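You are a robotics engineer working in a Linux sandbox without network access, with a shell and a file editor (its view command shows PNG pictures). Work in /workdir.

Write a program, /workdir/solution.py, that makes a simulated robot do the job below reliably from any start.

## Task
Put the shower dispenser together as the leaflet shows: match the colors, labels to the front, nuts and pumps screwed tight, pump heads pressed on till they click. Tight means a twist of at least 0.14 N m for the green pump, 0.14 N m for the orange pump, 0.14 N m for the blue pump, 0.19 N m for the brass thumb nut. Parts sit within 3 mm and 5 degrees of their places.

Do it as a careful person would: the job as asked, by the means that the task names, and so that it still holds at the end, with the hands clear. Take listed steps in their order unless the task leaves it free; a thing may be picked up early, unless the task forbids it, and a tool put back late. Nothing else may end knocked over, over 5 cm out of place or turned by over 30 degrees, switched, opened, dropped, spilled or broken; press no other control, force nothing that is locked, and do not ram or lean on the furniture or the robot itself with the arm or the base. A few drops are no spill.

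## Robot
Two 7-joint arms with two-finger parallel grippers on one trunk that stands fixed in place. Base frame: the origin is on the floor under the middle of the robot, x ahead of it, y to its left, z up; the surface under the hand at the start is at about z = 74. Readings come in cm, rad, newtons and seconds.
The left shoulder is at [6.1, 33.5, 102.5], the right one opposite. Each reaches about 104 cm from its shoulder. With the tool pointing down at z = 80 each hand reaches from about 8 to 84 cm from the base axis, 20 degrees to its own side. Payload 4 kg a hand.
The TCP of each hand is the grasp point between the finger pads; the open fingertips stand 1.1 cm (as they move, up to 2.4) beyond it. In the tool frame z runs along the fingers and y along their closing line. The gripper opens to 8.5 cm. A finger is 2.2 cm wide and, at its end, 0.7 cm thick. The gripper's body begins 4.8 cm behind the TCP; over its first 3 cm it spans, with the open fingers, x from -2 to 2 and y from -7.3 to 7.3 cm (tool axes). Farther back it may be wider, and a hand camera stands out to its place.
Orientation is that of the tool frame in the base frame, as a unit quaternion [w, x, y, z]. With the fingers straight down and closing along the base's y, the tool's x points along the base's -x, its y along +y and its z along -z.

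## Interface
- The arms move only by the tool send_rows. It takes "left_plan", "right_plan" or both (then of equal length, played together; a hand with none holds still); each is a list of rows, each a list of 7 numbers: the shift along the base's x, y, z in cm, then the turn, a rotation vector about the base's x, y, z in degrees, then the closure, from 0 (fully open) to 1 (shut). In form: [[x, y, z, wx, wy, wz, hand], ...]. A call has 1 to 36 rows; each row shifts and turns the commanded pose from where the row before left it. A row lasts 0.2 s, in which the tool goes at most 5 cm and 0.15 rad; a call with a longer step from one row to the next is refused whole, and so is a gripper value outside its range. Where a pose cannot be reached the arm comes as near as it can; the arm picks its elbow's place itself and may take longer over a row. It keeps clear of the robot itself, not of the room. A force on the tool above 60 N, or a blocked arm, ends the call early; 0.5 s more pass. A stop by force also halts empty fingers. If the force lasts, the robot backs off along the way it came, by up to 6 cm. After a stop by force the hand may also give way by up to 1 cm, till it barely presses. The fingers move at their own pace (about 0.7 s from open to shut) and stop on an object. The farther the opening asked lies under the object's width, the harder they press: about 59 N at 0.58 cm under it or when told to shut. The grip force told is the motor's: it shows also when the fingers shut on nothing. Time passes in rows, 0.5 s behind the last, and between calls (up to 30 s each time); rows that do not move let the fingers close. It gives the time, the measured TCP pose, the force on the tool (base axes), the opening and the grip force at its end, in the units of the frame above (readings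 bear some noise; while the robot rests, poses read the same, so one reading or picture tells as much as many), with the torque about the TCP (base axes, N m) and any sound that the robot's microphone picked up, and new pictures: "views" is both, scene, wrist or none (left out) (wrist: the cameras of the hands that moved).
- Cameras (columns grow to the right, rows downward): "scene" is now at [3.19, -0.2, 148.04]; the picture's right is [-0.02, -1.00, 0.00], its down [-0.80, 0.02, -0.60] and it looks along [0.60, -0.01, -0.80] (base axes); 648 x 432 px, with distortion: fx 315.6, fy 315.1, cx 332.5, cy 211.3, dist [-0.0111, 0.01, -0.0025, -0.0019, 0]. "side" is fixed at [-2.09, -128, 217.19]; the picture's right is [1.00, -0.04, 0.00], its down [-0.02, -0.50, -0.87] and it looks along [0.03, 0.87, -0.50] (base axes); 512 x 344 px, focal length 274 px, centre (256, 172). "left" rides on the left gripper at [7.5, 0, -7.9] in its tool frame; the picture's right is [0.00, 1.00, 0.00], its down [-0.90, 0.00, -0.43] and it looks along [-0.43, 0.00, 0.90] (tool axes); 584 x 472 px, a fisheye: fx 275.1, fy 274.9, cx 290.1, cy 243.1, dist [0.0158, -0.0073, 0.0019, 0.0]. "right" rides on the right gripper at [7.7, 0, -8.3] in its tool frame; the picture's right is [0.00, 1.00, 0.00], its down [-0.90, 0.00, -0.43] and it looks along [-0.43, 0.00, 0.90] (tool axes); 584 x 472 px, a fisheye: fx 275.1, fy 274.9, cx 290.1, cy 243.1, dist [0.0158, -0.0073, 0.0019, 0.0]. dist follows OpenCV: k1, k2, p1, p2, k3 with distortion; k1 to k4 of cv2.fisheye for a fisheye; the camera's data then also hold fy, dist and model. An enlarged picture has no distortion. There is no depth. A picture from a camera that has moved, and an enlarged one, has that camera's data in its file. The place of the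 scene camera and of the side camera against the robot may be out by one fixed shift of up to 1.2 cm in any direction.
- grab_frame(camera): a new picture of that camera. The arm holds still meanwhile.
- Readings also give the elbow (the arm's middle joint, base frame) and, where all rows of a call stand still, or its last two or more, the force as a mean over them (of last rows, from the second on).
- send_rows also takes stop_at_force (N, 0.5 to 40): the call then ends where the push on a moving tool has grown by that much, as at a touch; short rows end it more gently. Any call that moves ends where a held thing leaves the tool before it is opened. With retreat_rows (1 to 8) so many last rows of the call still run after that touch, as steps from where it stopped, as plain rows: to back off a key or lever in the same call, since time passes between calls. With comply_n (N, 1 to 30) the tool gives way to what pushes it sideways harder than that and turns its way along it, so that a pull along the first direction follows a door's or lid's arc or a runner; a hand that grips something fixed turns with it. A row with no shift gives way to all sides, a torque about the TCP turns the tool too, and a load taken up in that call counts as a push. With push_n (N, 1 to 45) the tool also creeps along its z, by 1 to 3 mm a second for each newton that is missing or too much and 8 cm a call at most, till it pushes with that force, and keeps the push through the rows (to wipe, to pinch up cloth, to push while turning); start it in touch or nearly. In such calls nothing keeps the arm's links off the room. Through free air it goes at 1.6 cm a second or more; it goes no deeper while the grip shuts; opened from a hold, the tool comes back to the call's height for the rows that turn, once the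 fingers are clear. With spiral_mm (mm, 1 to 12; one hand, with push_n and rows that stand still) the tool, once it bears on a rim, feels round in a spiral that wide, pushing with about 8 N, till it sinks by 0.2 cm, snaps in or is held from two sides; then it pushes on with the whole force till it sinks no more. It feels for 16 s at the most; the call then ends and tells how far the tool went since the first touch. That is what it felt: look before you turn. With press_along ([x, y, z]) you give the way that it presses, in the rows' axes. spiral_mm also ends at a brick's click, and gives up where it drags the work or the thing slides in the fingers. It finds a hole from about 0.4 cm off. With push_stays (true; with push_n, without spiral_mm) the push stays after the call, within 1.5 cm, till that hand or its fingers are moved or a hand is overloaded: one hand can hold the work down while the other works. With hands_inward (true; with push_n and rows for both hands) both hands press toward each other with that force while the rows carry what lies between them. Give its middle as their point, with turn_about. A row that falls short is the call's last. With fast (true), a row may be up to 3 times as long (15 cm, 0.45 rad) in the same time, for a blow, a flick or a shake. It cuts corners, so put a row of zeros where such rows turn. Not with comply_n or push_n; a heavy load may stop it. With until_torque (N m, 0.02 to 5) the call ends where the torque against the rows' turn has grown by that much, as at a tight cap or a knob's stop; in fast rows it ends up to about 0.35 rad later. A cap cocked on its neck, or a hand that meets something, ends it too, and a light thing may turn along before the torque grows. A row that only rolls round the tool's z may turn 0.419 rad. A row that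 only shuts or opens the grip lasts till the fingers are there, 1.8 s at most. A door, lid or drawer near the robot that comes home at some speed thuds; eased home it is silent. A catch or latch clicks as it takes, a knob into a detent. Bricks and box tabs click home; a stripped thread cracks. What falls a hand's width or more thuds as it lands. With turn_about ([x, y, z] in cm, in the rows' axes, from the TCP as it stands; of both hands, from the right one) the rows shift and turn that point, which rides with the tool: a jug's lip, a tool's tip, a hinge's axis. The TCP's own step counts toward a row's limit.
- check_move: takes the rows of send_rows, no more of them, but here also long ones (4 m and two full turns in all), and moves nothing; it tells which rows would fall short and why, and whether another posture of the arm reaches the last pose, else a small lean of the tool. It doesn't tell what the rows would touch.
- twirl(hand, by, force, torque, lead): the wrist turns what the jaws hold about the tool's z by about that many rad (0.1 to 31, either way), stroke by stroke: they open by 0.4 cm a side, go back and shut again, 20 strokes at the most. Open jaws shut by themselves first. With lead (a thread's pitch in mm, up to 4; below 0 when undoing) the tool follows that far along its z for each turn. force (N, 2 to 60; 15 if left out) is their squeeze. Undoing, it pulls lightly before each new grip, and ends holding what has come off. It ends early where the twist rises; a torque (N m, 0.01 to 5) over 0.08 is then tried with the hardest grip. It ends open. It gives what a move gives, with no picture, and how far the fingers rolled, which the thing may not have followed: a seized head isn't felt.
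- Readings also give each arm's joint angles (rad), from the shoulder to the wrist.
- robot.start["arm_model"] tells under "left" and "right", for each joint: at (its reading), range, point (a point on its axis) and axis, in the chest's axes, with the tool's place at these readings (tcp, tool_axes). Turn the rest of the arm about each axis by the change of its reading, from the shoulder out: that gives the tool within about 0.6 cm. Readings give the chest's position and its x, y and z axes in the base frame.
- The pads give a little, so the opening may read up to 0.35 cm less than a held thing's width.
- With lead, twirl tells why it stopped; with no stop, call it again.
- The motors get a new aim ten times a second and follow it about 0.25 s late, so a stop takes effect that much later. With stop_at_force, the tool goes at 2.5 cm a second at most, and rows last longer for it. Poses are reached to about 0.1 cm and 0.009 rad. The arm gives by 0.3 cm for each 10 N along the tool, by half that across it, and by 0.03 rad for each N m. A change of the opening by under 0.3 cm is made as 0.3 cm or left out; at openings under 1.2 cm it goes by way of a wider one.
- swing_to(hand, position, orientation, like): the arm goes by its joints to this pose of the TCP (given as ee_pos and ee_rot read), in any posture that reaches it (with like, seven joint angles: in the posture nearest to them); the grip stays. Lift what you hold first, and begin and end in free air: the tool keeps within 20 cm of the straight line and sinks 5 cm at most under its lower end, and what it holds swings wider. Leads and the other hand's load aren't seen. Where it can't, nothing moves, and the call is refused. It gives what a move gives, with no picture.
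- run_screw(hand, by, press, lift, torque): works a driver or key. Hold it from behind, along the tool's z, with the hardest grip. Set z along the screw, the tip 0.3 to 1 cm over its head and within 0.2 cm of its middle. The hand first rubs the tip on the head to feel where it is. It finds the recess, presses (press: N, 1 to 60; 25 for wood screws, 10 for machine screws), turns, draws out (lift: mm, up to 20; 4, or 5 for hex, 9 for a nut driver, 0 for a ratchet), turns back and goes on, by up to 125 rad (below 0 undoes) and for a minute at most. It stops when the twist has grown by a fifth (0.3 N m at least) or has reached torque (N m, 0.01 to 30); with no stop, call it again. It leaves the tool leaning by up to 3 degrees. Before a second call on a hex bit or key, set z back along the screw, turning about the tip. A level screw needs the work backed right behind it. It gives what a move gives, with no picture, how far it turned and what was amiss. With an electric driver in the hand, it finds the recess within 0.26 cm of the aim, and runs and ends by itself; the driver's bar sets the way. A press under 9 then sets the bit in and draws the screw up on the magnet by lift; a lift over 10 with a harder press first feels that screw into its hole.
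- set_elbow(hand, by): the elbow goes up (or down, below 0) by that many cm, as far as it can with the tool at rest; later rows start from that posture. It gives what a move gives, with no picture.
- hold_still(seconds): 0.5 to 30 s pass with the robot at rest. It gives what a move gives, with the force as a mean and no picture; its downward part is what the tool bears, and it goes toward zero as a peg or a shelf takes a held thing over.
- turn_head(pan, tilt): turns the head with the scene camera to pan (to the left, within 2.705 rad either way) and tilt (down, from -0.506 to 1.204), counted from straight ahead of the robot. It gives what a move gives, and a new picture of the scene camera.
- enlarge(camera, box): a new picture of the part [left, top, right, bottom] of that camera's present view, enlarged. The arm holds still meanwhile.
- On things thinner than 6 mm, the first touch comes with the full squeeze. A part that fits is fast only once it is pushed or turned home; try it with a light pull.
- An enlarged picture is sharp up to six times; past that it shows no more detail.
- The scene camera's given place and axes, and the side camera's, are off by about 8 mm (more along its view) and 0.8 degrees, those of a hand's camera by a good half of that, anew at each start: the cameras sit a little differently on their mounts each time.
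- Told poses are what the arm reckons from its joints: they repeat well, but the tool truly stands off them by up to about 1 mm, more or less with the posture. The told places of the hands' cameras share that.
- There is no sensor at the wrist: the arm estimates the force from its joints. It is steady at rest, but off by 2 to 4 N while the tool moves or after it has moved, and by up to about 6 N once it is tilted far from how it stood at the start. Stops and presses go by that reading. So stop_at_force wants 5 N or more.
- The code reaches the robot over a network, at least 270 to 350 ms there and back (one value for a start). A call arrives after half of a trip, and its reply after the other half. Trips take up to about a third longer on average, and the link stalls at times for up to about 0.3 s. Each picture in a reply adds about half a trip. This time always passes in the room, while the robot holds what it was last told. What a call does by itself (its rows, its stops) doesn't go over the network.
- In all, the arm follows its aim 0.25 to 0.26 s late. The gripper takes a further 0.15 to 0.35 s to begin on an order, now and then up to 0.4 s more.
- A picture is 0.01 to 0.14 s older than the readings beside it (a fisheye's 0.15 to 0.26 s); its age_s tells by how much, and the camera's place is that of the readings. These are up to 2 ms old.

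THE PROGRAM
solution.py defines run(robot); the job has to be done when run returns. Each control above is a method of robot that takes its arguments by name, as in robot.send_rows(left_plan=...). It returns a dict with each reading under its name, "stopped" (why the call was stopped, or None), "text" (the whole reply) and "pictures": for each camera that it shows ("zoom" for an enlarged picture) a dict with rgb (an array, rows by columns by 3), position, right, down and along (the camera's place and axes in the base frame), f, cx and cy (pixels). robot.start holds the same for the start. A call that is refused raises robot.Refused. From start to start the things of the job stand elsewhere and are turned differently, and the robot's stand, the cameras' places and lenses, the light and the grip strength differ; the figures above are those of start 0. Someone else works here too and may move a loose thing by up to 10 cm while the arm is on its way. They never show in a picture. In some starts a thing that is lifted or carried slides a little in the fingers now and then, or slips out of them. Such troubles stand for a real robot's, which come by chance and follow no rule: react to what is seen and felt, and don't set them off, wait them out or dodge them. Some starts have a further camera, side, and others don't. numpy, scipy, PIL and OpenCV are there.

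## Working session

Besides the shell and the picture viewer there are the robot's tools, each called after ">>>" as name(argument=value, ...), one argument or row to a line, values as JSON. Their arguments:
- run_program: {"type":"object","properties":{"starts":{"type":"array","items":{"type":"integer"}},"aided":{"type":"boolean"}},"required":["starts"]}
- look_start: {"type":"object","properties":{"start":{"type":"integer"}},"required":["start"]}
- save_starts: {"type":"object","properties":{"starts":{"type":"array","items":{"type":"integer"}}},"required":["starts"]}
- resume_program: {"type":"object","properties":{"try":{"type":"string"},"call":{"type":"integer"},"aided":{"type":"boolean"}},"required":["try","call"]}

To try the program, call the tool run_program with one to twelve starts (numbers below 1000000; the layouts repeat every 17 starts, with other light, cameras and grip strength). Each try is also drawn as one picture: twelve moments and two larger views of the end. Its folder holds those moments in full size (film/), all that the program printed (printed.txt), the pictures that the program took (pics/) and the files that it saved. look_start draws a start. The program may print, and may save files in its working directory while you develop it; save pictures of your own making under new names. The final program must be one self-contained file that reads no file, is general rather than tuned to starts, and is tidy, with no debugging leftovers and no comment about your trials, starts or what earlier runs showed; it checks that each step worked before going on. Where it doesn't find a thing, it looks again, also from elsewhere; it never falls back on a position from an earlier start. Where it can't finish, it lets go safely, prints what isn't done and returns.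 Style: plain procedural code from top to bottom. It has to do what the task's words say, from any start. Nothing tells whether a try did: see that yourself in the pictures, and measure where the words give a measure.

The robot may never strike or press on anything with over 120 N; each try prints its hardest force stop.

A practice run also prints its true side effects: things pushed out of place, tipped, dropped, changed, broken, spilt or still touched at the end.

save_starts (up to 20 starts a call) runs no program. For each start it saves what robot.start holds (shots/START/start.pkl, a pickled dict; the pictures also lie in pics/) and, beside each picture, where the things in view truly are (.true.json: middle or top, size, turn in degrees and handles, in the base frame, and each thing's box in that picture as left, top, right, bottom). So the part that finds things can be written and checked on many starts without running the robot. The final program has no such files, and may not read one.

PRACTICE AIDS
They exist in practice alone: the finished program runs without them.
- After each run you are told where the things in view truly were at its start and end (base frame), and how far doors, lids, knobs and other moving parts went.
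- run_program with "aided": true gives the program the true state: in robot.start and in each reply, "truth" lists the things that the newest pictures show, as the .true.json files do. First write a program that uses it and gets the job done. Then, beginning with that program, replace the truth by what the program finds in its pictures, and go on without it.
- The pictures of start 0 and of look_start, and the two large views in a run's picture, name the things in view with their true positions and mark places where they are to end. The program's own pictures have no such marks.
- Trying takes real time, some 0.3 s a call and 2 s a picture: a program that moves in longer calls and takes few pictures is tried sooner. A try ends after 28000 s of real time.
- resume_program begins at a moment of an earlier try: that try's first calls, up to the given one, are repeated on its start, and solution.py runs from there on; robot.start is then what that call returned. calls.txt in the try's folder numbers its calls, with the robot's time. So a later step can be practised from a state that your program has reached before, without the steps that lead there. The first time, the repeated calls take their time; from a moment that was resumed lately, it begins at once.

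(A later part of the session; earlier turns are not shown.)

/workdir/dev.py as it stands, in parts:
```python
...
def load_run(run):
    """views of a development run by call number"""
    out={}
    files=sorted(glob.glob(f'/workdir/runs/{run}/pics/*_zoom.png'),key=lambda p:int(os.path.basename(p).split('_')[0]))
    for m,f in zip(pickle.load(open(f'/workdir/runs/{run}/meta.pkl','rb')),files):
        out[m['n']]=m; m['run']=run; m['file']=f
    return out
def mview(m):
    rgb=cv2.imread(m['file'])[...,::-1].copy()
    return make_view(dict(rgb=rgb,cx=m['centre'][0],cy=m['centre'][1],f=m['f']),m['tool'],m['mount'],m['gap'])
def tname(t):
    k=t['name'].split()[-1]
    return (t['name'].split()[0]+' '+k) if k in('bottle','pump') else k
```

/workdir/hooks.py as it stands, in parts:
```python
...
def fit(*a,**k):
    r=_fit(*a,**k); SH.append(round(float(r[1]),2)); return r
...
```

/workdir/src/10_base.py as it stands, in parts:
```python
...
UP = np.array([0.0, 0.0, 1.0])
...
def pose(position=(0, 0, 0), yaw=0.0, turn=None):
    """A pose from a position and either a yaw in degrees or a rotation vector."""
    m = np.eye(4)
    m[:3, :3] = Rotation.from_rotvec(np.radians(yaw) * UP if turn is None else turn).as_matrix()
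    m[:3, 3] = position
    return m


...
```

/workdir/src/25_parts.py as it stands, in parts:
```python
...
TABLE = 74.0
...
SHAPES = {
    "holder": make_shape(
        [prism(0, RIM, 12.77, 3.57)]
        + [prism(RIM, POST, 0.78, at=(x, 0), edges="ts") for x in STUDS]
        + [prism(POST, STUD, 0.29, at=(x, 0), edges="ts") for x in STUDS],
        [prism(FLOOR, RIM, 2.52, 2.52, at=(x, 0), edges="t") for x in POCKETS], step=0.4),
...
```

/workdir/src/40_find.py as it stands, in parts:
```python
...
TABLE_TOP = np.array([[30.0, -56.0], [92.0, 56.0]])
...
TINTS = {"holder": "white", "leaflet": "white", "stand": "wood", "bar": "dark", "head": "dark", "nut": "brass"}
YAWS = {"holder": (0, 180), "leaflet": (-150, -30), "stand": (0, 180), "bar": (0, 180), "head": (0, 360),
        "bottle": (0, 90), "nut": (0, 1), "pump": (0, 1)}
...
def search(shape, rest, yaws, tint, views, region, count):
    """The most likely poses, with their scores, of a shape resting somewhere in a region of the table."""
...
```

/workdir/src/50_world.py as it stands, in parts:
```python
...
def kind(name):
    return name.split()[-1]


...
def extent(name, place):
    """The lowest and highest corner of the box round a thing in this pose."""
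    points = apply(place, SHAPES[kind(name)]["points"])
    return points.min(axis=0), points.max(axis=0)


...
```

```bash
cd /workdir; cat src/60_task.py; cat hooks.py noscrew.py
```

```text
# ---------------------------------------------------------------- taking and placing

ANY_YAW = tuple(range(0, 360, 15))
HANDLING = {
    # width and opening of the grip; height of the fingertips on the part; yaws of the tool against the part;
    # turns that leave the part alike; heights over its seat from which it is aimed and at which it enters;
    # and how far off its seat's height it may touch down
    "bottle": dict(width=4.81, opening=6.6, tips=7.0, yaws=(0, 180), alike=(0,), aim=14.7, entry=2.0, off=0.8),
    "bar": dict(width=4.4, opening=6.0, tips=0.2, yaws=(0,), alike=(0, 180), aim=4.5, entry=2.8, off=0.7),
    "nut": dict(width=2.54, opening=3.8, tips=0.3, yaws=(0,), alike=ANY_YAW, aim=3.2, entry=0.5, off=0.28),
    "pump": dict(width=3.2, opening=4.6, tips=0.35, yaws=(0,), alike=ANY_YAW, aim=10.0, entry=0.7, off=0.38),
    "head": dict(width=2.36, opening=3.8, tips=0.3, yaws=(90, 72, 108, -90, -72, -108), alike=(0,), aim=3.0,
                 entry=0.35, off=0.22),
}
THREADS = {"nut": dict(pitch=1.0, twist=0.19), "pump": dict(pitch=3.2, twist=0.14)}
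HOME = {"bottle": 0.0, "bar": 0.0, "nut": 0.6, "pump": 0.9, "head": 0.75}
AIMS = [[(0, 0), (0.15, 0), (-0.15, 0), (0, 0.15), (0, -0.15)],
        [(0, 0), (0.15, 0.15), (-0.15, -0.15), (0.15, -0.15), (-0.15, 0.15)],
        [(0, 0), (0.3, 0), (-0.3, 0), (0, 0.3), (0, -0.3)]]


def base(name):
    """The thing that a part goes onto."""
    return {"pump": name.replace("pump", "bottle"), "head": name.replace("head", "pump")}.get(kind(name), "holder")


def seat(name):
    """Where a part first comes to rest; screwing or pressing takes it lower by its HOME."""
    which = name.split()[0]
    if kind(name) == "bottle":
        return things["holder"] @ pose((pockets[which], 0, FLOOR))
    if kind(name) == "bar":
        return things["holder"] @ pose((0, 0, POST))
    if kind(name) == "nut":
        return things["holder"] @ pose((STUDS[which == "second"], 0, POST + BAR_HEIGHT + HOME["nut"]))
    height = BOTTLE_HEIGHT - 0.7 if kind(name) == "pump" else STEM - 0.35
    return pose(apply(things[base(name)], height * UP), yaw_of(things["holder"]))


def grip(name, yaw, pitch):
    """The tool's pose in the part's frame for a grip that is turned and pitched by so many degrees."""
    how, tilt = HANDLING[kind(name)], np.radians(pitch)
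    tips = pose((how["tips"] + 1.1 * abs(np.sin(tilt))) * UP, yaw) @ pose(turn=(0, tilt, 0))
    return tips @ pose(fingertip(how["width"]) * UP) @ DOWN


def plan(name):
    """The hand and grip that suit both ends of a part's way, and how it is turned at each end."""
    how, others = HANDLING[kind(name)], scenery(name)
    options = []
    for hand, yaw, pitch in product(SIDES, how["yaws"], (0, 8, -8, 16, -16)):
        hold = grip(name, yaw, pitch)
        if min(slack(hand, place @ hold) for place in (things[name], seat(name))) < -20:
            continue
        starts, ends = [], []
        for turn in how["alike"]:
            tool = things[name] @ pose(yaw=turn) @ hold
            starts.append(strain(hand, leaned(hand, tool), how["opening"], others) + 2 * max(1 - slack(hand, tool), 0))
            tool = seat(name) @ pose(yaw=turn) @ hold
            ends.append(strain(hand, tool, how["opening"], scenery(name, base(name))))
        cost = min(starts) + min(ends) + 0.4 * abs(pitch) + 0.1 * abs(wrap(yaw, 90))
        options.append((cost, hand, hold, how["alike"][np.argmin(starts)], how["alike"][np.argmin(ends)]))
    if not options:
        raise Trouble(f"the {name} is out of reach")
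    return min(options, key=lambda option: option[0])[1:]


def refit(name, view, spread, reach, least):
    """Brings a thing's pose up to date from one close view."""
    place, share = fit(SHAPES[kind(name)], things[name], [view], spread, reach, scenery(name))
    if share < least:
        raise Trouble(f"the {name} is not where it should be")
    things[name] = place


def squared(inside, hold):
    """A part's pose in the tool frame once the pads have centred it and set it flat between them."""
    slip = inside @ hold
    swing = Rotation.from_matrix(slip[:3, :3]).as_rotvec() * [0, 1, 0]
    return pose(slip[:3, 3] * [1, 0, 1], turn=swing) @ inverse(hold)


def take(hand, name, hold):
    """Looks at a part from just above, and grips it."""
    how = HANDLING[kind(name)]
    height = np.ptp(extent(name, things[name]), axis=0)[2] if kind(name) != "pump" else STEM
    hover = height - how["tips"] + 2.0
    state["gap"][hand] = how["opening"]
    travel(hand, things[name] @ hold, hover)
    for _ in range(3):
        before = things[name]
        refit(name, look(hand, NEAR), standing(name, 0.7), 0.7, 0.55)
        if np.linalg.norm(difference(things[name], before) * [1, 1, 1, 5, 5, 5]) < 0.6:
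            break
        move(hand, [leaned(hand, raised(things[name] @ hold, hover))], still=2)
    if move(hand, column(hand, things[name] @ hold, hover, 0), step=1.5, stop_at_force=8):
        raise Trouble(f"the {hand} hand met something beside the {name}")
    if abs(set_gap(hand, 0) - how["width"]) > 0.35:
        raise Trouble(f"the {hand} hand did not get the {name}")
    inside = inverse(measured(hand)) @ things[name]
    state["load"][hand] = {"name": name, "width": how["width"], "inside": squared(inside, hold), "from": things[name]}


def measure_load(hand, view):
    """Finds how the load sits between the fingers; it may have slid or swung."""
    load, tool = state["load"][hand], measured(hand)
    name, found = load["name"], []
    spread = (0.3, 0.05, 0.3, 0.3, 4.0, 6.0 if kind(name) == "head" else 0.01 if kind(name) in THREADS else 0.4)
    for slide, swing in product((0, 0.5, 1.0), (0, 8, -8)):
        start = tool @ pose((0, 0, slide), turn=(0, np.radians(swing), 0)) @ load["inside"]
        found.append(fit(SHAPES[kind(name)], start, [view], spread, 0.4, scenery(name), tool))
        if found[-1][1] > 0.75:
            break
    things[name], share = max(found, key=lambda result: result[1])
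    if share < 0.45:
        raise Trouble(f"cannot make out the {name} in the {hand} hand")
    load["inside"] = inverse(tool) @ things[name]


def set_down(hand, name, turn):
    """Brings the load over its seat, aims by sight and lowers it till it touches; tries beside it if it stays high."""
    how, load = HANDLING[kind(name)], state["load"][hand]

    def target(aside=(0, 0)):
        return pose((*aside, 0)) @ seat(name) @ pose(yaw=turn) @ inverse(load["inside"])

    lookout = (-7.5, 0) if name == "bar" else (0, 0)
    travel(hand, target(lookout), how["aim"])
    state["heard"] = ""
    for aims in AIMS:
        view = look(hand, WIDE if kind(name) in ("bottle", "bar") else HELD)
        measure_load(hand, view)
        refit(base(name), view, standing(base(name), 0.3, 1.0), 0.4, 0.4)
        height = how["entry"] + 0.5
        blocked = move(hand, column(hand, target(), how["aim"], height), step=1.5, still=1, stop_at_force=8)
        for aside in aims:
            if not blocked and not move(hand, column(hand, target(aside), height, -1.6), step=0.3, stop_at_force=7):
                raise Trouble(f"the {name} found nothing to rest on")
            height = measured(hand)[2, 3] - target()[2, 3]
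            if height < how["off"]:
                things[name] = measured(hand) @ load["inside"]
                return
            move(hand, [raised(measured(hand), 0.6)], still=1)
            height, blocked = height + 0.6, False
        move(hand, column(hand, target(), height, how["aim"]) + [leaned(hand, raised(target(lookout), how["aim"]))], still=2)
    raise Trouble(f"the {name} does not go in")


def release(hand):
    """Opens the fingers and lifts them off the part."""
    name = state["load"].pop(hand)["name"]
    set_gap(hand, HANDLING[kind(name)]["opening"])
    move(hand, column(hand, measured(hand), 0, 8 if kind(name) == "bottle" else 5)[1:], step=2.5, still=2)


def press_on(hand, name):
    """Presses the held head straight down, harder step by step, till it clicks; then takes the force off again."""
    start, sent = measured(hand), np.zeros(6)
    for goal in (12, 21, 29, 36, 42, 47, 51, 53, 53):
        drift, push = difference(measured(hand), start), reading(hand, "ft_force")[2]
        if "snap" in state["heard"] or push > 50 or drift[2] < -HOME["head"] - 0.5:
            break
        step = -0.7 * drift
        step[2] = -np.clip((goal - push) / 16, 0.1, 0.8)
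        send(hand, [step / 2, step / 2, 0 * step])
        sent += step
    send(hand, 3 * [(difference(measured(hand), start) * [0, 0, 1, 0, 0, 0] - sent) / 3])
    things[name] = measured(hand) @ state["load"][hand]["inside"]
    if "snap" not in state["heard"]:
        raise Trouble(f"the {name} did not click")


# ---------------------------------------------------------------- screwing

def upright(name, yaw):
    """The tool straight over a nut or pump, at its gripping height."""
    return pose(things[name][:3, 3] + 0.1 * UP, yaw) @ grip(name, 0, 0)


def look_at_seated(hand, name):
    """Finds a part on its seat; gives how high it stands above its final place."""
    wanted = raised(seat(name), -HOME[kind(name)])
    spread = (0.15, 0.15, 0.5, 0.5, 0.5, standing(name, 0)[5])
    refit(name, look(hand, WIDE if name == "bar" else NEAR), spread, 0.4, 0.5)
    miss = things[name][:3, 3] - wanted[:3, 3]
    if np.linalg.norm(miss[:2]) > 0.4:
        raise Trouble(f"the {name} sits beside its place")
    return miss[2]


def holds_twist(hand, name):
    """Grips a nut or pump hard and turns on in small steps till the twist is well above that asked for."""
    degree = np.radians([0, 0, 0, 0, 0, -1])
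    send(hand, [4 * degree, 4 * degree, 0 * degree, 0 * degree])
    needed = reading(hand, "torque")[2] + THREADS[kind(name)]["twist"] + 0.15
    set_gap(hand, 0)
    for _ in range(16):
        send(hand, [1.2 * degree, 0 * degree, 0 * degree])
        tight = reading(hand, "torque")[2] > needed
        if tight:
            break
    set_gap(hand, HANDLING[kind(name)]["opening"])
    return tight


def screw_tight(name):
    opening, thread = HANDLING[kind(name)]["opening"], THREADS[kind(name)]
    hover = SHAPES[kind(name)]["points"][:, 2].max() + 1.5
    others = scenery(name, base(name))
    hand, yaw = min(product(SIDES, ANY_YAW), key=lambda way: strain(way[0], upright(name, way[1]), opening, others)
                    - 0.3 * min(slack(way[0], upright(name, way[1])), 4))
    state["gap"][hand], stopped = opening, None
    for _ in range(8):
        travel(hand, upright(name, yaw), hover)
        home = look_at_seated(hand, name) < 0.3
        if move(hand, column(hand, upright(name, yaw), hover, 0), step=1.5, stop_at_force=8):
            raise Trouble(f"the {hand} hand met something beside the {name}")
        if stopped and home and holds_twist(hand, name):
            return
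        top = measured(hand)[2, 3]
        stopped = call("twirl", hand=hand, by=31, force=15, torque=thread["twist"] + 0.06, lead=thread["pitch"])["stopped"]
        things[name] = raised(things[name], measured(hand)[2, 3] - top)
    raise Trouble(f"the {name} does not get tight")


# ---------------------------------------------------------------- the job

PARTS = ([f"{colour} bottle" for colour in COLOURS] + ["bar", "first nut", "second nut"]
         + [f"{colour} {part}" for part in ("pump", "head") for colour in COLOURS])


def on_seat(name):
    miss = difference(things[name], seat(name))
    return np.linalg.norm(miss[:2]) < 0.5 and miss[2] < 0.6


def install(name):
    if kind(name) == "bottle":
        read_label(name)
    if kind(name) not in THREADS or not on_seat(name):
        hand, hold, start, end = plan(name)
        things[name] = things[name] @ pose(yaw=start)
        take(hand, name, hold)
        set_down(hand, name, end)
        if kind(name) == "head":
            press_on(hand, name)
        release(hand)
    if kind(name) in THREADS:
        screw_tight(name)
    elif look_at_seated(hand, name) > 0.3:
        raise Trouble(f"the {name} stands too high")
    if kind(name) == "bottle":
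        check_label(name)
    if kind(name) in ("bottle", "head") and abs(wrap(yaw_of(things[name]) - yaw_of(things["holder"]))) > 4.5:
        raise Trouble(f"the {name} does not face the front")


def let_go(hand):
    """Puts a load back where it came from, and gets the hand out of the way."""
    if hand in state["load"]:
        load = state["load"][hand]
        target = load["from"] @ inverse(load["inside"])
        travel(hand, target, 9)
        move(hand, column(hand, target, 9, -0.6), step=0.8, stop_at_force=7)
        things[load["name"]] = load["from"]
        release(hand)
    elif reading(hand, "finger_gap") < 6:
        set_gap(hand, reading(hand, "finger_gap") + 1.4)
    park(hand)


def run(robot):
    state.update(robot=robot, readings=robot.start, gap=dict.fromkeys(SIDES, OPENING))
    fresh, troubles = False, 0
    while len(built) < len(PARTS) and troubles < 4:
        left = PARTS[len(built):]
        try:
            if not fresh:
                for hand in sorted(SIDES, key=lambda h: measured(h)[2, 3]):
                    let_go(hand)
                survey(["leaflet", "holder", "stand"] + left, ["holder"] + left)
                if not pockets:
                    read_tags()
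            install(left[0])
            built.append(left[0])
            fresh, troubles = True, 0
        except Trouble as trouble:
            print(f"Trying again: {trouble}.")
            fresh, troubles = False, troubles + 1
    for hand in SIDES:
        let_go(hand)
    print("Not done: " + ", ".join(PARTS[len(built):]) if len(built) < len(PARTS) else "The dispenser is together.")


# ======== development hooks
import pickle, time, sys
LOG=open('log.txt','w'); META=[]; N=[0]
def note(*a):
    LOG.write(' '.join(str(np.round(x,2).tolist()) if isinstance(x,(np.ndarray,np.floating,float)) else str(x) for x in a)+'\n'); LOG.flush()
_call=call
def call(control,**k):
    t=time.time(); r=_call(control,**k); N[0]+=1
    h=k.get('hand') or ('left' if 'left_plan' in k else 'right')
    o={a:b for a,b in k.items() if 'plan' not in a and a!='hand'}
    if h+'_plan' in k: o['n']=len(k[h+'_plan']); o['sum']=np.sum(k[h+'_plan'],0)[:6].round(2).tolist()
    if h+'_ee_pos' in r:
        m=measured(h)
        extra={a:b for a,b in r.items() if not a.startswith(('left','right','chest','head ','stopped','text','time','pictures','truth'))}
        note(' ',N[0],control,h[0],o,'t',r['time'],'real',round(time.time()-t),'p',r[h+'_ee_pos'],'yaw',round(yaw_of(m@DOWN),1),'lean',round(lean_of(m@DOWN),1),'F',r[h+'_ft_force'],'Tz',r[h+'_torque'][2],'gap',r[h+'_finger_gap'],r[h+'_grasp_force'],'j',np.array(r[h+'_joint angles']),('SHORT '+r['text'][r['text'].find('out of reach'):][:150].replace('\n',' ')) if 'out of reach' in r['text'] else '',('STOP '+r['stopped']) if r['stopped'] else '',('EXTRA '+str(extra)) if extra else '')
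    if 'truth' in r: state['truth']=r['truth']
    return r
def truths():
    tr=state.get('truth') or []
    return tr['things'] if isinstance(tr,dict) else tr
def tpose(t):
    n=t['name']; k=n.split()[-1]; m=pose((*t['centre'][:2],t['foot_top_z'][0]),t['yaw'])
    if k=='head': m=m@pose((0,1.3,0))
    if k=='pump': m=m@pose((0,0,7.8))
    return k,m,t['tilt']
def terr(name):
    if name not in things: return 'missing'
    C=[(np.linalg.norm(m[:3,3]-things[name][:3,3]),i,m,tl) for i,(k,m,tl) in enumerate(map(tpose,truths())) if k==kind(name)]
    if not C: return 'no truth'
    _,_,m,tl=min(C); d=things[name][:3,3]-m[:3,3]
    per={'bottle':90,'head':360,'nut':1e-3,'pump':1e-3}.get(kind(name),180)
    return f"err {np.round(d,2).tolist()} yaw {wrap(yaw_of(things[name])-yaw_of(m),per):.1f} lean {lean_of(things[name]):.1f}/{tl}"
_look=look
def look(hand,box):
    v=_look(hand,box)
    META.append(dict(n=N[0],hand=hand,tool=measured(hand),mount=mounts.get(hand,MOUNT),gap=reading(hand,'finger_gap'),f=v['f'],centre=v['centre'],box=box,truth=truths(),tag=sys._getframe(1).f_code.co_name,things=dict(things),load=dict(state['load'].get(hand,{})),job=JOB[0]))
    pickle.dump(META,open('meta.pkl','wb')); note('  look',N[0],META[-1]['tag'])
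    return v
_fit=fit; SH=[]; JOB=['']
def fit(*a,**k):
    r=_fit(*a,**k); SH.append(round(float(r[1]),2)); return r
_refit=refit
def refit(name,*a):
    SH.clear(); b=things[name]
    try: _refit(name,*a)
    finally: note('FIT',sys._getframe(1).f_code.co_name,name,'share',SH,'moved',things[name][:3,3]-b[:3,3],terr(name))
_ml=measure_load
def measure_load(hand,view):
    SH.clear(); L=state['load'][hand]; b=L['inside']
    try: _ml(hand,view)
    finally: note('LOAD',L['name'],'share',SH,'moved',difference(L['inside'],b)*[1,1,1,57.3,57.3,57.3],terr(L['name']))
_fm=find_mount
def find_mount(v):
    r=_fm(v); note('MOUNT',difference(r[0],MOUNT)*[1,1,1,57.3,57.3,57.3],r[1]); return r
_survey=survey
def survey(names,*a):
    t=time.process_time()
    try: _survey(names,*a)
    finally:
        state['truth']=[t for m in META[-6:] for t in m['truth']]
        for n in names: note('SURVEY',n,things[n][:3,3] if n in things else '',terr(n))
        note('cpu',time.process_time()-t)
_plan=plan
def plan(name):
    r=_plan(name); note('PLAN',name,r[0],'pitch',lean_of(r[1]@DOWN),r[2:]); return r
_install=install
def install(name):
    JOB[0]=name; note('INSTALL',name)
    try: _install(name)
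    except Trouble as e: note('TROUBLE',e); raise
_sd=set_down
def set_down(hand,name,turn):
    _sd(hand,name,turn); note('DOWN',name,things[name][:3,3]-seat(name)[:3,3])
_run=run
def run(robot):
    try: _run(robot)
    except Exception:
        import traceback; note('CRASH',traceback.format_exc()); print(traceback.format_exc()[-600:])
    note('END')
def screw_tight(name):
    hand=min(SIDES,key=lambda h:np.linalg.norm(measured(h)[:2,3]-things[name][:2,3]))
    note('SEATED',look_at_seated(hand,name))
```

```bash
cd /workdir; cat t6.py dev.py fake.py mont.py; ls runs; ls runs/013*/ | head -40
```

```text
def near_truth(name,xy):
    C=[(np.linalg.norm(np.array(t['centre'][:2])-xy),i) for i,t in enumerate(truths()) if t['name'].split()[-1]==kind(name) and (kind(name) not in('bottle','pump') or t['name'].split()[0]==name.split()[0])]
    return [truths()[i] for _,i in sorted(C)]
def drop(name,rng):
    JOB[0]=name
    hand,hold,start,end=plan(name); things[name]=things[name]@pose(yaw=start); origin=things[name][:2,3]
    take(hand,name,hold)
    here=measured(hand); level=88.1+2+hang(hand); top=raised(here,level-here[2,3]); goal=top.copy(); goal[:2,3]=things['holder'][:2,3]
    goal=nudge(top,np.r_[(goal[:3,3]-top[:3,3])*rng.uniform(0.05,0.6),0,0,0])
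    rise=line(here,leaned(hand,top),4); across=line(rise[-1],leaned(hand,goal),4.4); poses=[here]+rise+across
    k=max(len(rise)-2,len(poses)-5)
    rows=[[*map(float,s[:3]),*map(float,np.degrees(s[3:])),1.0 if i<k else 0.0] for i,s in enumerate(difference(y,x) for x,y in zip(poses,poses[1:]))]
    call('send_rows',**{hand+'_plan':rows+[[0,0,0,0,0,0,0.0]]*4}); state['load'].pop(hand); state['gap'][hand]=8.5
    things.pop(name); look(hand,WIDE)
    known=[p[:2,3] for n,p in things.items() if kind(n)==kind(name)]+GONE.get(kind(name),[])
    C=[t for t in near_truth(name,measured(hand)[:2,3]) if kind(name) in('pump','bottle') or all(np.linalg.norm(np.array(t['centre'][:2])-q)>1.8 for q in known)]
    note('DROP',name,origin,measured(hand)[:2,3],{k:v for k,v in C[0].items() if k not in('name','size')} if C else None)
    if C and C[0]['tilt']<4 and C[0]['foot_top_z'][0]<74.2 and kind(name) in('head','nut'):
        things[name]=tpose(C[0])[1]; return True
    if C: GONE.setdefault(kind(name),[]).append(np.array(C[0]['centre'][:2]))
GONE={}
def _run(robot):
    state.update(robot=robot, readings=robot.start, gap=dict.fromkeys(SIDES, OPENING)); rng=np.random.default_rng(1)
    for h in SIDES: park(h)
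    survey(['leaflet','holder','stand']+PARTS,['holder']); pockets.update(dict(zip(COLOURS,POCKETS)))
    for group in (PARTS[9:]+PARTS[4:9],PARTS[:4]):
        for name in group:
            try:
                for _ in range(2):
                    if not drop(name,rng): break
            except (Trouble,KeyError) as e:
                note('TROUBLE',e)
                for h in SIDES: let_go(h)
        JOB[0]='survey'
        for hand in SIDES:
            state['gap'][hand]=OPENING
            for st in stations(hand,0): travel(hand,st); look(hand,WIDE)
    for h in SIDES: park(h)
import pickle, glob, json, time, os
for f in sorted(glob.glob('/workdir/src/[1-6]*.py')): exec(compile(open(f).read(),f,'exec'))
from mont import mont
def rd_pose(st,h):
    w,x,y,z=st[h+'_ee_rot']; return pose(st[h+'_ee_pos'],turn=Rotation.from_quat([x,y,z,w]).as_rotvec())
def truth0(s):
    T={}
    for f in glob.glob(f'/workdir/shots/{s}/pics/*.true.json'):
        for t in json.load(open(f))['things']: T[(t['name'],tuple(t['centre']))]=t
    return list(T.values())
def tpose(t):
    n=t['name']; k=n.split()[-1]; z=t['foot_top_z'][0]; m=pose((*t['centre'][:2],z),t['yaw'])
    if k=='head': m=m@pose((0,1.3,0))
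    if k=='pump': m=m@pose((0,0,7.8))
    c=n.split()[0] if k in('bottle','pump') else None
    return k,c,m
def overlay(view,things,crop=True,size=400,others=()):
    pts=[np.zeros((0,2))]
    for shape,place in things:
        P,T=edges_in_view(view,shape,place,others); pts.append(project(view,apply(place,P)))
    pts=np.vstack(pts); im=view['rgb']; o=np.zeros(2); zoom=1
    if crop and len(pts):
        c=(pts.min(0)+pts.max(0))/2; h=(pts.max(0)-pts.min(0)).max()/2+8
        o=c-h; zoom=size/(2*h)
        im=cv2.warpAffine(im,np.array([[zoom,0,-o[0]*zoom],[0,zoom,-o[1]*zoom]]),(size,size),flags=cv2.INTER_CUBIC)
    else: im=im.copy()
    for u in (pts-o)*zoom: cv2.circle(im,(int(u[0]*16),int(u[1]*16)),18,(255,0,0) ,-1,cv2.LINE_AA,4)
    return im
def load_run(run):
    """views of a development run by call number"""
    out={}
    files=sorted(glob.glob(f'/workdir/runs/{run}/pics/*_zoom.png'),key=lambda p:int(os.path.basename(p).split('_')[0]))
    for m,f in zip(pickle.load(open(f'/workdir/runs/{run}/meta.pkl','rb')),files):
        out[m['n']]=m; m['run']=run; m['file']=f
    return out
def mview(m):
    rgb=cv2.imread(m['file'])[...,::-1].copy()
    return make_view(dict(rgb=rgb,cx=m['centre'][0],cy=m['centre'][1],f=m['f']),m['tool'],m['mount'],m['gap'])
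def tname(t):
    k=t['name'].split()[-1]
    return (t['name'].split()[0]+' '+k) if k in('bottle','pump') else k
from dev import *
import sys, dev
G=vars(dev)
class Fake:
    class Refused(Exception): pass
    def __init__(s,n):
        s.start=pickle.load(open(f'shots/{n}/start.pkl','rb')); s.r={k:v for k,v in s.start.items() if k!='pictures'}
        s.P={h:rd_pose(s.start,h) for h in SIDES}; s.t=0; s.pics=0; s.worst={'slack':(9,''),'room':(9,''),'j7':(0,'')}; s.j={h:s.start[h+'_joint angles'][6] for h in SIDES}; s.job=''
    def reply(s,stop=None,**k):
        r=dict(s.r); s.r=r
        for h,m in s.P.items():
            q=Rotation.from_matrix(m[:3,:3]).as_quat(); r[h+'_ee_pos']=m[:3,3].tolist(); r[h+'_ee_rot']=[q[3],*q[:3]]
            r[h+'_joint angles']=[0]*6+[s.j[h]]
        r['stopped']=stop; return dict(r,**k)
    def send_rows(s,stop_at_force=None,**k):
        (h,rows),=k.items(); h=h[:-5]; s.t+=0.8; assert 0<len(rows)<=36
        for row in rows:
            assert np.linalg.norm(row[:3])<=5 and np.radians(np.linalg.norm(row[3:6]))<=0.15,row
            s.t+=max(0.2,np.linalg.norm(row[:3])/2.5 if stop_at_force else 0)
            old=s.P[h]; s.P[h]=m=nudge(old,np.r_[row[:3],np.radians(row[3:6])])
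            b=[np.arctan2(*(x[:3,3]-shoulder(h))[1::-1]) for x in(old,m)]
            s.j[h]-=SIDES[h]*(np.radians(wrap(yaw_of(m@DOWN)-yaw_of(old@DOWN)))-(b[1]-b[0]))
            load=state['load'].get(h); gap=8.5*(1-row[6])
            if gap==0: gap=HANDLING[kind(s.job)]['width']
            s.r[h+'_finger_gap']=gap
            if np.any(row[:6]):
                names=[n for n in things if n!=s.job]
                c=clearances([m],round(gap,1),scenery(s.job)) if names else [9]
                c=np.array([x+(0.5 if (kind(s.job),n) in(('pump','stand'),('nut','bar'),('pump','bar'),('bar','green bottle'),('bar','orange bottle'),('bar','blue bottle')) else 0) for x,n in zip(c,names or ['']) ]) if s.job else np.array(c)
                s.worst['slack']=min(s.worst['slack'],(round(slack(h,m),1),s.job)); s.worst['room']=min(s.worst['room'],(round(c.min(),1),s.job+'/'+(names[c.argmin()] if names else '')))
                s.worst['j7']=max(s.worst['j7'],(round(abs(np.degrees(s.j[h]))),s.job))
            if load and stop_at_force==7 and (m@load['inside'])[2,3]<seat(s.job)[2,3]:
                s.P[h]=raised(m,seat(s.job)[2,3]-(m@load['inside'])[2,3]); return s.reply('force')
        s.r[h+'_torque']=[0,0,1.0*(row[6]==1)]
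        if load and kind(s.job)=='head' and -0.4<rows[0][2]<-0.01 and not stop_at_force and len(rows)==3:
            s.P[h]=raised(s.P[h],-0.25); return s.reply(heard='snap')
        return s.reply()
    def swing_to(s,hand,position,orientation,like):
        s.P[hand]=tool_pose(position,180); s.j[hand]=0; s.t+=4; return s.reply()
    def twirl(s,hand,**k):
        s.P[hand]=raised(s.P[hand],-HOME[kind(s.job)]); return s.reply('tight')
def go(n):
    R=Fake(n); things.clear(); built.clear(); views.clear(); pockets.clear(); mounts.clear(); state['load'].clear()
    T={}; cnt={'nut':['first','second'],'head':list(COLOURS)}
    for k,c,m in map(tpose,truth0(n)): T[(c+' ' if c else cnt[k].pop(0)+' ' if k in cnt else '')+k]=m
    T.setdefault('leaflet',pose((79,0,74),-90))
    def look(hand,box):
        R.pics+=1
        f,c={str(WIDE):(341,(292,407)),str(NEAR):(470,(292,280)),str(HELD):(600,(292,275)),str(FINGERS):(300,(292,0))}[str(box)]
        return make_view(dict(rgb=np.zeros((584,584,3),np.uint8),f=f,cx=c[0],cy=c[1]),measured(hand),MOUNT,reading(hand,'finger_gap'))
    def find(name): things[name]=T[name]
    pc=G.setdefault('pc0',G['patch_colours'])
    def patch_colours(name,place,patches,least):
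        if pc(name,place,patches,least) is None: return None
        front=abs(wrap(yaw_of(place)-yaw_of(T[name] if np.linalg.norm(place[:2,3]-T[name][:2,3])<1 else T['holder'])))<20
        return np.array([[1,1,1],[0,0,0]])*front if len(patches)==2 else np.vstack([HUE_AXES*front,np.zeros(3)])
    pl=G.setdefault('plan0',G['plan']); out=[]
    def plan(name):
        R.job=name; h,hold,a,b=r=pl(name); out.append(f'{name[0]}{kind(name)[:2]}:{h[0]}{lean_of(hold@DOWN):.0f}'); return r
    G.update(look=look,find=find,find_mount=lambda v:(MOUNT,1),fit=lambda sh,st,*a,**k:(st,1),patch_colours=patch_colours,plan=plan)
    t=time.time(); run(R)
    print(n,f'cpu {time.time()-t:.0f} t {R.t:.0f} pics {R.pics}',R.worst,'\n    ',' '.join(out),flush=True)
if __name__=="__main__":
  for n in map(int,sys.argv[1:]): go(n)
import cv2, numpy as np
def mont(ims,cols,path,size=None,labels=None):
    out=[]
    for k,i in enumerate(ims):
        i=np.ascontiguousarray(i)
        if i.ndim==2: i=np.dstack([i]*3)
        if size: i=cv2.resize(i,(size,int(size*i.shape[0]/i.shape[1])),interpolation=cv2.INTER_AREA if size<i.shape[1] else cv2.INTER_CUBIC)
        if labels: i=i.copy(); cv2.putText(i,str(labels[k]),(4,16),0,0.55,(255,0,255),2)
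        out.append(i)
    H=max(i.shape[0] for i in out); W=max(i.shape[1] for i in out)
    out=[np.pad(i,((0,H-i.shape[0]),(0,W-i.shape[1]),(0,0))) for i in out]
    while len(out)%cols: out.append(np.zeros_like(out[0]))
    m=np.vstack([np.hstack(out[r:r+cols]) for r in range(0,len(out),cols)])
    cv2.imwrite(path,m[...,::-1])
002_start0
003_start0
004_start0
005_start0
005_start1
005_start10
005_start11
005_start2
005_start3
005_start4
005_start5
005_start6
005_start7
005_start8
005_start9
006_start0
007_start0
008_start0
009_start0
010_start17
010_start18
010_start25
010_start30
011_start30
012_start17
012_start18
012_start25
012_start30
013_start19
013_start20
013_start21
013_start22
runs/013_start19/:
calls.txt
film
film.png
log.txt
meta.pkl
pics
printed.txt
solution.py

runs/013_start20/:
calls.txt
film
film.png
log.txt
meta.pkl
pics
printed.txt
solution.py

runs/013_start21/:
calls.txt
film
film.png
log.txt
meta.pkl
pics
printed.txt
solution.py

runs/013_start22/:
calls.txt
film
film.png
log.txt
meta.pkl
pics
printed.txt
solution.py
```

```bash
cd /workdir; for s in 19 20 21 22; do echo == $s; grep -E "^DROP|CRASH|TROUBLE" runs/013_start$s/log.txt | cut -c1-260; python3 - <<E
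from dev import *
R=load_run('013_start$s')
print([(n,m['tag'][:4],m['job'].replace(' ','')[-6:]) for n,m in R.items()])
print(cv2.imread(list(R.values())[-1]['file']).shape)
E
done
```

```text
== 19
DROP green head [44.01, -29.79] [47.28, -21.56] {'centre': [38.1, -33.0, 74.9], 'yaw': 132.0, 'tilt': 85, 'foot_top_z': [73.1, 76.7]}
DROP orange head [55.24, -17.29] [54.45, -10.29] {'centre': [60.2, -15.7, 74.9], 'yaw': -21.0, 'tilt': 180, 'foot_top_z': [74.0, 75.8]}
TROUBLE the blue head is not where it should be
DROP first nut [47.13, -20.18] [48.07, -18.28] {'centre': [47.6, -22.2, 75.2], 'yaw': -156.0, 'tilt': 90, 'foot_top_z': [74.0, 76.5]}
DROP second nut [43.0, -15.21] [49.16, -9.39] {'centre': [37.5, -17.6, 75.2], 'yaw': -168.0, 'tilt': 90, 'foot_top_z': [73.5, 77.0]}
DROP green pump [69.76, -38.1] [66.21, -30.69] {'centre': [69.8, -38.0, 82.1], 'yaw': -79.0, 'tilt': 0, 'foot_top_z': [76.2, 88.1]}
DROP orange pump [66.88, -28.12] [63.06, -21.33] {'centre': [66.9, -27.9, 82.1], 'yaw': -80.0, 'tilt': 0, 'foot_top_z': [76.2, 88.1]}
DROP blue pump [68.3, -33.13] [60.5, -18.18] {'centre': [46.2, -32.4, 75.5], 'yaw': -85.0, 'tilt': 90, 'foot_top_z': [73.6, 77.5]}
CRASH Traceback (most recent call last):
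[(6, 'cali', ''), (8, 'surv', ''), (10, 'surv', ''), (12, 'surv', ''), (16, 'cali', ''), (18, 'surv', ''), (20, 'surv', ''), (22, 'surv', ''), (25, 'take', 'enhead'), (29, 'drop', 'enhead'), (32, 'take', 'gehead'), (36, 'drop', 'gehead'), (39, 'take', 'uehead'), (45, 'take', 'rstnut'), (49, 'drop', 'rstnut'), (52, 'take', 'ondnut'), (56, 'drop', 'ondnut'), (59, 'take', 'enpump'), (63, 'drop', 'enpump'), (66, 'take', 'gepump'), (70, 'drop', 'gepump'), (74, 'take', 'uepump'), (78, 'drop', 'uepump')]
(584, 584, 3)
== 20
DROP green head [47.63, -22.27] [50.27, -16.59] {'centre': [48.0, -20.5, 74.9], 'yaw': -134.0, 'tilt': 85, 'foot_top_z': [73.1, 76.7]}
DROP orange head [47.13, -39.18] [52.01, -19.61] {'centre': [43.7, -31.2, 74.9], 'yaw': 152.0, 'tilt': 180, 'foot_top_z': [74.0, 75.8]}
DROP blue head [67.24, -13.94] [65.84, -12.82] {'centre': [65.8, -11.3, 74.9], 'yaw': 84.0, 'tilt': 85, 'foot_top_z': [73.1, 76.7]}
TROUBLE the right hand met something beside the first nut
DROP second nut [47.59, -32.31] [52.11, -16.66] {'centre': [45.3, -24.0, 74.7], 'yaw': 168.0, 'tilt': 180, 'foot_top_z': [74.0, 75.5]}
DROP green pump [65.32, -39.04] [63.24, -31.01] {'centre': [65.5, -39.1, 82.1], 'yaw': -87.0, 'tilt': 0, 'foot_top_z': [76.2, 88.1]}
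DROP orange pump [65.15, -28.69] [62.43, -22.05] {'centre': [65.2, -28.5, 82.1], 'yaw': -98.0, 'tilt': 0, 'foot_top_z': [76.2, 88.1]}
DROP blue pump [65.23, -33.9] [59.92, -18.74] {'centre': [53.5, -37.0, 75.6], 'yaw': 154.0, 'tilt': 90, 'foot_top_z': [73.8, 77.4]}
CRASH Traceback (most recent call last):
[(6, 'cali', ''), (8, 'surv', ''), (10, 'surv', ''), (12, 'surv', ''), (16, 'cali', ''), (18, 'surv', ''), (20, 'surv', ''), (22, 'surv', ''), (25, 'take', 'enhead'), (29, 'drop', 'enhead'), (32, 'take', 'gehead'), (36, 'drop', 'gehead'), (39, 'take', 'uehead'), (43, 'drop', 'uehead'), (46, 'take', 'rstnut'), (53, 'take', 'ondnut'), (57, 'drop', 'ondnut'), (59, 'take', 'enpump'), (63, 'drop', 'enpump'), (66, 'take', 'gepump'), (70, 'drop', 'gepump'), (74, 'take', 'uepump'), (78, 'drop', 'uepump')]
(584, 584, 3)
== 21
DROP green head [56.33, -20.36] [54.61, -15.1] {'centre': [65.6, -19.2, 74.9], 'yaw': 55.0, 'tilt': 85, 'foot_top_z': [73.1, 76.7]}
DROP orange head [52.16, -28.65] [51.67, -14.88] {'centre': [44.0, -24.9, 74.9], 'yaw': -163.0, 'tilt': 85, 'foot_top_z': [73.1, 76.7]}
DROP blue head [57.21, -34.67] [56.41, -30.86] {'centre': [58.3, -28.6, 74.9], 'yaw': 140.0, 'tilt': 85, 'foot_top_z': [73.1, 76.7]}
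DROP first nut [46.18, -35.58] [49.12, -17.86] {'centre': [51.0, -13.0, 75.2], 'yaw': -97.0, 'tilt': 90, 'foot_top_z': [73.6, 76.9]}
DROP second nut [40.8, -19.99] [43.15, -16.54] {'centre': [41.5, -25.9, 74.7], 'yaw': 89.0, 'tilt': 180, 'foot_top_z': [74.0, 75.5]}
DROP green pump [68.68, -36.38] [63.67, -26.94] {'centre': [68.5, -36.4, 82.1], 'yaw': -60.0, 'tilt': 0, 'foot_top_z': [76.2, 88.1]}
DROP orange pump [64.72, -26.76] [57.9, -15.38] {'centre': [64.8, -26.7, 82.1], 'yaw': -77.0, 'tilt': 0, 'foot_top_z': [76.2, 88.1]}
DROP blue pump [66.7, -31.56] [61.74, -23.3] {'centre': [66.6, -31.5, 82.1], 'yaw': -72.0, 'tilt': 0, 'foot_top_z': [76.2, 88.1]}
CRASH Traceback (most recent call last):
[(6, 'cali', ''), (8, 'surv', ''), (10, 'surv', ''), (12, 'surv', ''), (16, 'cali', ''), (18, 'surv', ''), (20, 'surv', ''), (22, 'surv', ''), (26, 'take', 'enhead'), (30, 'drop', 'enhead'), (33, 'take', 'gehead'), (37, 'drop', 'gehead'), (40, 'take', 'uehead'), (44, 'drop', 'uehead'), (47, 'take', 'rstnut'), (51, 'drop', 'rstnut'), (54, 'take', 'ondnut'), (58, 'drop', 'ondnut'), (60, 'take', 'enpump'), (64, 'drop', 'enpump'), (66, 'take', 'gepump'), (70, 'drop', 'gepump'), (74, 'take', 'uepump'), (78, 'drop', 'uepump')]
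(584, 584, 3)
== 22
DROP green head [46.86, -36.65] [49.05, -25.92] {'centre': [58.8, -117.4, 2.5], 'yaw': 59.0, 'tilt': 70, 'foot_top_z': [0.2, 4.8]}
DROP orange head [56.94, -22.06] [55.05, -11.94] {'centre': [58.5, -21.0, 74.9], 'yaw': -72.0, 'tilt': 85, 'foot_top_z': [73.1, 76.7]}
DROP blue head [54.74, -28.47] [54.6, -25.35] {'centre': [52.6, -33.0, 74.9], 'yaw': -58.0, 'tilt': 85, 'foot_top_z': [73.1, 76.7]}
DROP first nut [41.21, -21.85] [48.18, -11.86] {'centre': [-0.2, -112.5, 1.2], 'yaw': -52.0, 'tilt': 163, 'foot_top_z': [0.0, 2.4]}
DROP second nut [45.85, -22.69] [47.49, -18.59] {'centre': [56.7, -22.2, 74.7], 'yaw': 157.0, 'tilt': 180, 'foot_top_z': [74.0, 75.5]}
TROUBLE stopped in row 1 (left hand): the held thing left the tool; the commanded pose is now the measured one
TROUBLE the orange pump is not where it should be
TROUBLE the blue pump is not where it should be
DROP green bottle [63.29, 27.68] [60.47, 18.57] {'centre': [71.5, 31.6, 76.4], 'yaw': -86.0, 'tilt': 90, 'foot_top_z': [74.0, 78.8]}
DROP orange bottle [56.7, 15.01] [55.11, 5.18] {'centre': [62.8, 27.5, 76.4], 'yaw': 138.0, 'tilt': 90, 'foot_top_z': [74.0, 78.8]}
DROP blue bottle [54.75, 36.99] [54.41, 25.59] {'centre': [41.8, 39.1, 76.9], 'yaw': 47.0, 'tilt': 90, 'foot_top_z': [74.0, 79.8]}
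DROP bar [42.57, 23.8] [46.34, 13.84] {'centre': [42.3, 23.4, 74.4], 'yaw': 101.0, 'tilt': 0, 'foot_top_z': [74.0, 74.9]}
[(6, 'cali', ''), (8, 'surv', ''), (10, 'surv', ''), (12, 'surv', ''), (16, 'cali', ''), (18, 'surv', ''), (20, 'surv', ''), (22, 'surv', ''), (25, 'take', 'enhead'), (29, 'drop', 'enhead'), (32, 'take', 'gehead'), (36, 'drop', 'gehead'), (39, 'take', 'uehead'), (43, 'drop', 'uehead'), (46, 'take', 'rstnut'), (50, 'drop', 'rstnut'), (53, 'take', 'ondnut'), (57, 'drop', 'ondnut'), (61, 'take', 'enpump'), (68, 'take', 'gepump'), (74, 'take', 'uepump'), (79, '_run', 'survey'), (81, '_run', 'survey'), (83, '_run', 'survey'), (87, '_run', 'survey'), (89, '_run', 'survey'), (91, '_run', 'survey'), (96, 'take', 'bottle'), (100, 'drop', 'bottle'), (105, 'take', 'bottle'), (109, 'drop', 'bottle'), (114, 'take', 'bottle'), (118, 'drop', 'bottle'), (121, 'take', 'bar'), (125, 'drop', 'bar'), (127, '_run', 'survey'), (129, '_run', 'survey'), (131, '_run', 'survey'), (135, '_run', 'survey'), (137, '_run', 'survey'), (139, '_run', 'survey')]
(584, 584, 3)
```

```bash
cd /workdir; cat > r1.py <<'E'
from dev import *
import sys
TUMBLES = {"bottle": [(0, 90)], "pump": [(0, 90)], "nut": [(0, 90), (0, 180)], "head": [(13, 85), (-13, -85), (0, 180)]}
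def tumbled(k, roll, tip):
    turn = pose(turn=(0, np.radians(tip), 0)) @ pose(yaw=roll)
    low, high = extent(k, turn)
    return pose((*-(low + high)[:2] / 2, TABLE - low[2])) @ turn
def cands(name,V,region,others=(),n=3):
    k=kind(name); shape,tint=SHAPES[k],TINTS.get(k,name.split()[0]); out=[]
    for ri,(rest,yaws) in enumerate([(pose(TABLE*UP),YAWS[k])]+[(tumbled(k,*t),(0,1) if (k,t)==('nut',(0,180)) else (0,360)) for t in TUMBLES[k]]):
        for score,start in search(shape,rest,yaws,tint,V,region,n):
            sp=(0.5,0.5,0.03,0.05,0.05,6) if ri==0 or len(V)<2 else (0.5,0.5,0.2,2,2,8)
            place,share=fit(shape,start,V,sp,0.5,others)
            out.append((round(float(score+share),2),ri,round(float(score),2),round(float(share),2),np.mean(extent(k,place),axis=0).round(1).tolist(),place))
    return sorted(out,key=lambda c:-c[0])
if __name__=="__main__":
    R=load_run('013_start22')
    for ns in ((79,81,83,87,89,91),(127,129,131,135,137,139)):
        V=[mview(R[n]) for n in ns]; T={(t['name'],tuple(t['centre'])):t for n in ns for t in R[n]['truth']}
        for name in (['head','nut','green pump'] if ns[0]==79 else ['green bottle','orange bottle','blue bottle']):
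            t=time.time(); C=cands(name,V,TABLE_TOP)
            print(name,round(time.time()-t),[(t['centre'],t['tilt']) for t in T.values() if tname(t)==name])
            for c in C[:8]: print('   ',c[:5])
E
python3 r1.py
```

```text
head 4 [([59.0, -20.9, 74.9], 85), ([52.6, -33.0, 74.9], 85), ([53.6, -142.4, 0.9], 85)]
    (2.25, 2, 1.35, 0.9, [52.3, -33.1, 75.0])
    (2.23, 2, 1.35, 0.88, [58.9, -21.0, 75.0])
    (2.03, 3, 1.32, 0.71, [58.9, -21.0, 74.8])
    (1.97, 0, 1.31, 0.66, [52.5, -33.3, 75.0])
    (1.95, 0, 1.3, 0.65, [59.0, -21.1, 75.0])
    (1.93, 1, 1.21, 0.72, [52.5, -33.1, 75.1])
    (1.9, 3, 1.26, 0.64, [52.4, -33.2, 74.9])
    (1.89, 1, 1.17, 0.72, [59.0, -21.0, 74.9])
nut 3 [([3.2, -116.6, 0.7], 180), ([56.7, -22.2, 74.7], 180)]
    (2.19, 2, 1.38, 0.81, [56.7, -22.3, 74.7])
    (2.12, 0, 1.38, 0.74, [56.7, -22.3, 74.8])
    (1.92, 1, 1.22, 0.7, [56.8, -22.5, 75.2])
    (1.52, 1, 0.87, 0.65, [73.2, -25.3, 75.2])
    (1.4, 1, 0.87, 0.53, [70.3, 7.9, 75.4])
    (1.35, 2, 0.73, 0.62, [73.7, -25.7, 74.8])
    (1.32, 0, 0.72, 0.59, [73.7, -25.6, 74.8])
    (0.93, 0, 0.62, 0.31, [70.9, 0.4, 74.8])
green pump 3 [([75.5, -38.2, 82.1], 0)]
    (1.21, 1, 0.84, 0.37, [61.9, 25.2, 75.7])
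    (1.07, 0, 0.74, 0.33, [61.8, 27.4, 72.2])
    (1.07, 1, 0.76, 0.31, [63.5, 30.4, 75.7])
    (1.06, 1, 0.76, 0.3, [60.6, 28.8, 75.7])
    (1.03, 0, 0.58, 0.45, [82.2, -43.2, 72.3])
    (0.97, 0, 0.47, 0.49, [56.9, -22.6, 72.3])
green bottle 3 [([71.6, 31.7, 76.4], 90)]
    (2.32, 1, 1.47, 0.85, [71.8, 31.7, 76.4])
    (2.02, 1, 1.32, 0.7, [71.8, 28.5, 76.2])
    (1.66, 1, 0.75, 0.91, [62.3, 27.1, 76.5])
    (1.03, 0, 0.72, 0.31, [71.6, 28.1, 80.7])
    (0.97, 0, 0.65, 0.32, [71.9, 31.8, 80.7])
    (0.88, 0, 0.47, 0.41, [76.2, -38.5, 80.7])
orange bottle 3 [([62.8, 27.5, 76.4], 90)]
    (2.55, 1, 1.64, 0.91, [62.3, 27.1, 76.5])
    (1.49, 1, 0.92, 0.56, [73.8, -30.0, 76.4])
    (1.47, 0, 0.89, 0.58, [74.3, -26.6, 80.7])
    (1.46, 1, 0.8, 0.65, [74.3, -35.1, 76.2])
    (1.21, 0, 0.71, 0.5, [72.9, -36.1, 80.7])
    (1.07, 0, 0.72, 0.35, [60.1, 24.6, 80.7])
blue bottle 3 [([45.9, 43.4, 76.4], 90)]
    (1.92, 1, 1.1, 0.82, [46.2, 43.0, 76.4])
    (1.67, 1, 1.14, 0.53, [48.5, 40.6, 76.2])
    (1.22, 1, 0.77, 0.45, [30.3, -15.9, 76.4])
    (1.07, 0, 0.72, 0.35, [49.7, 38.4, 80.7])
    (0.94, 0, 0.56, 0.37, [30.7, -11.8, 80.7])
    (0.86, 0, 0.54, 0.31, [30.4, 12.0, 80.7])
```

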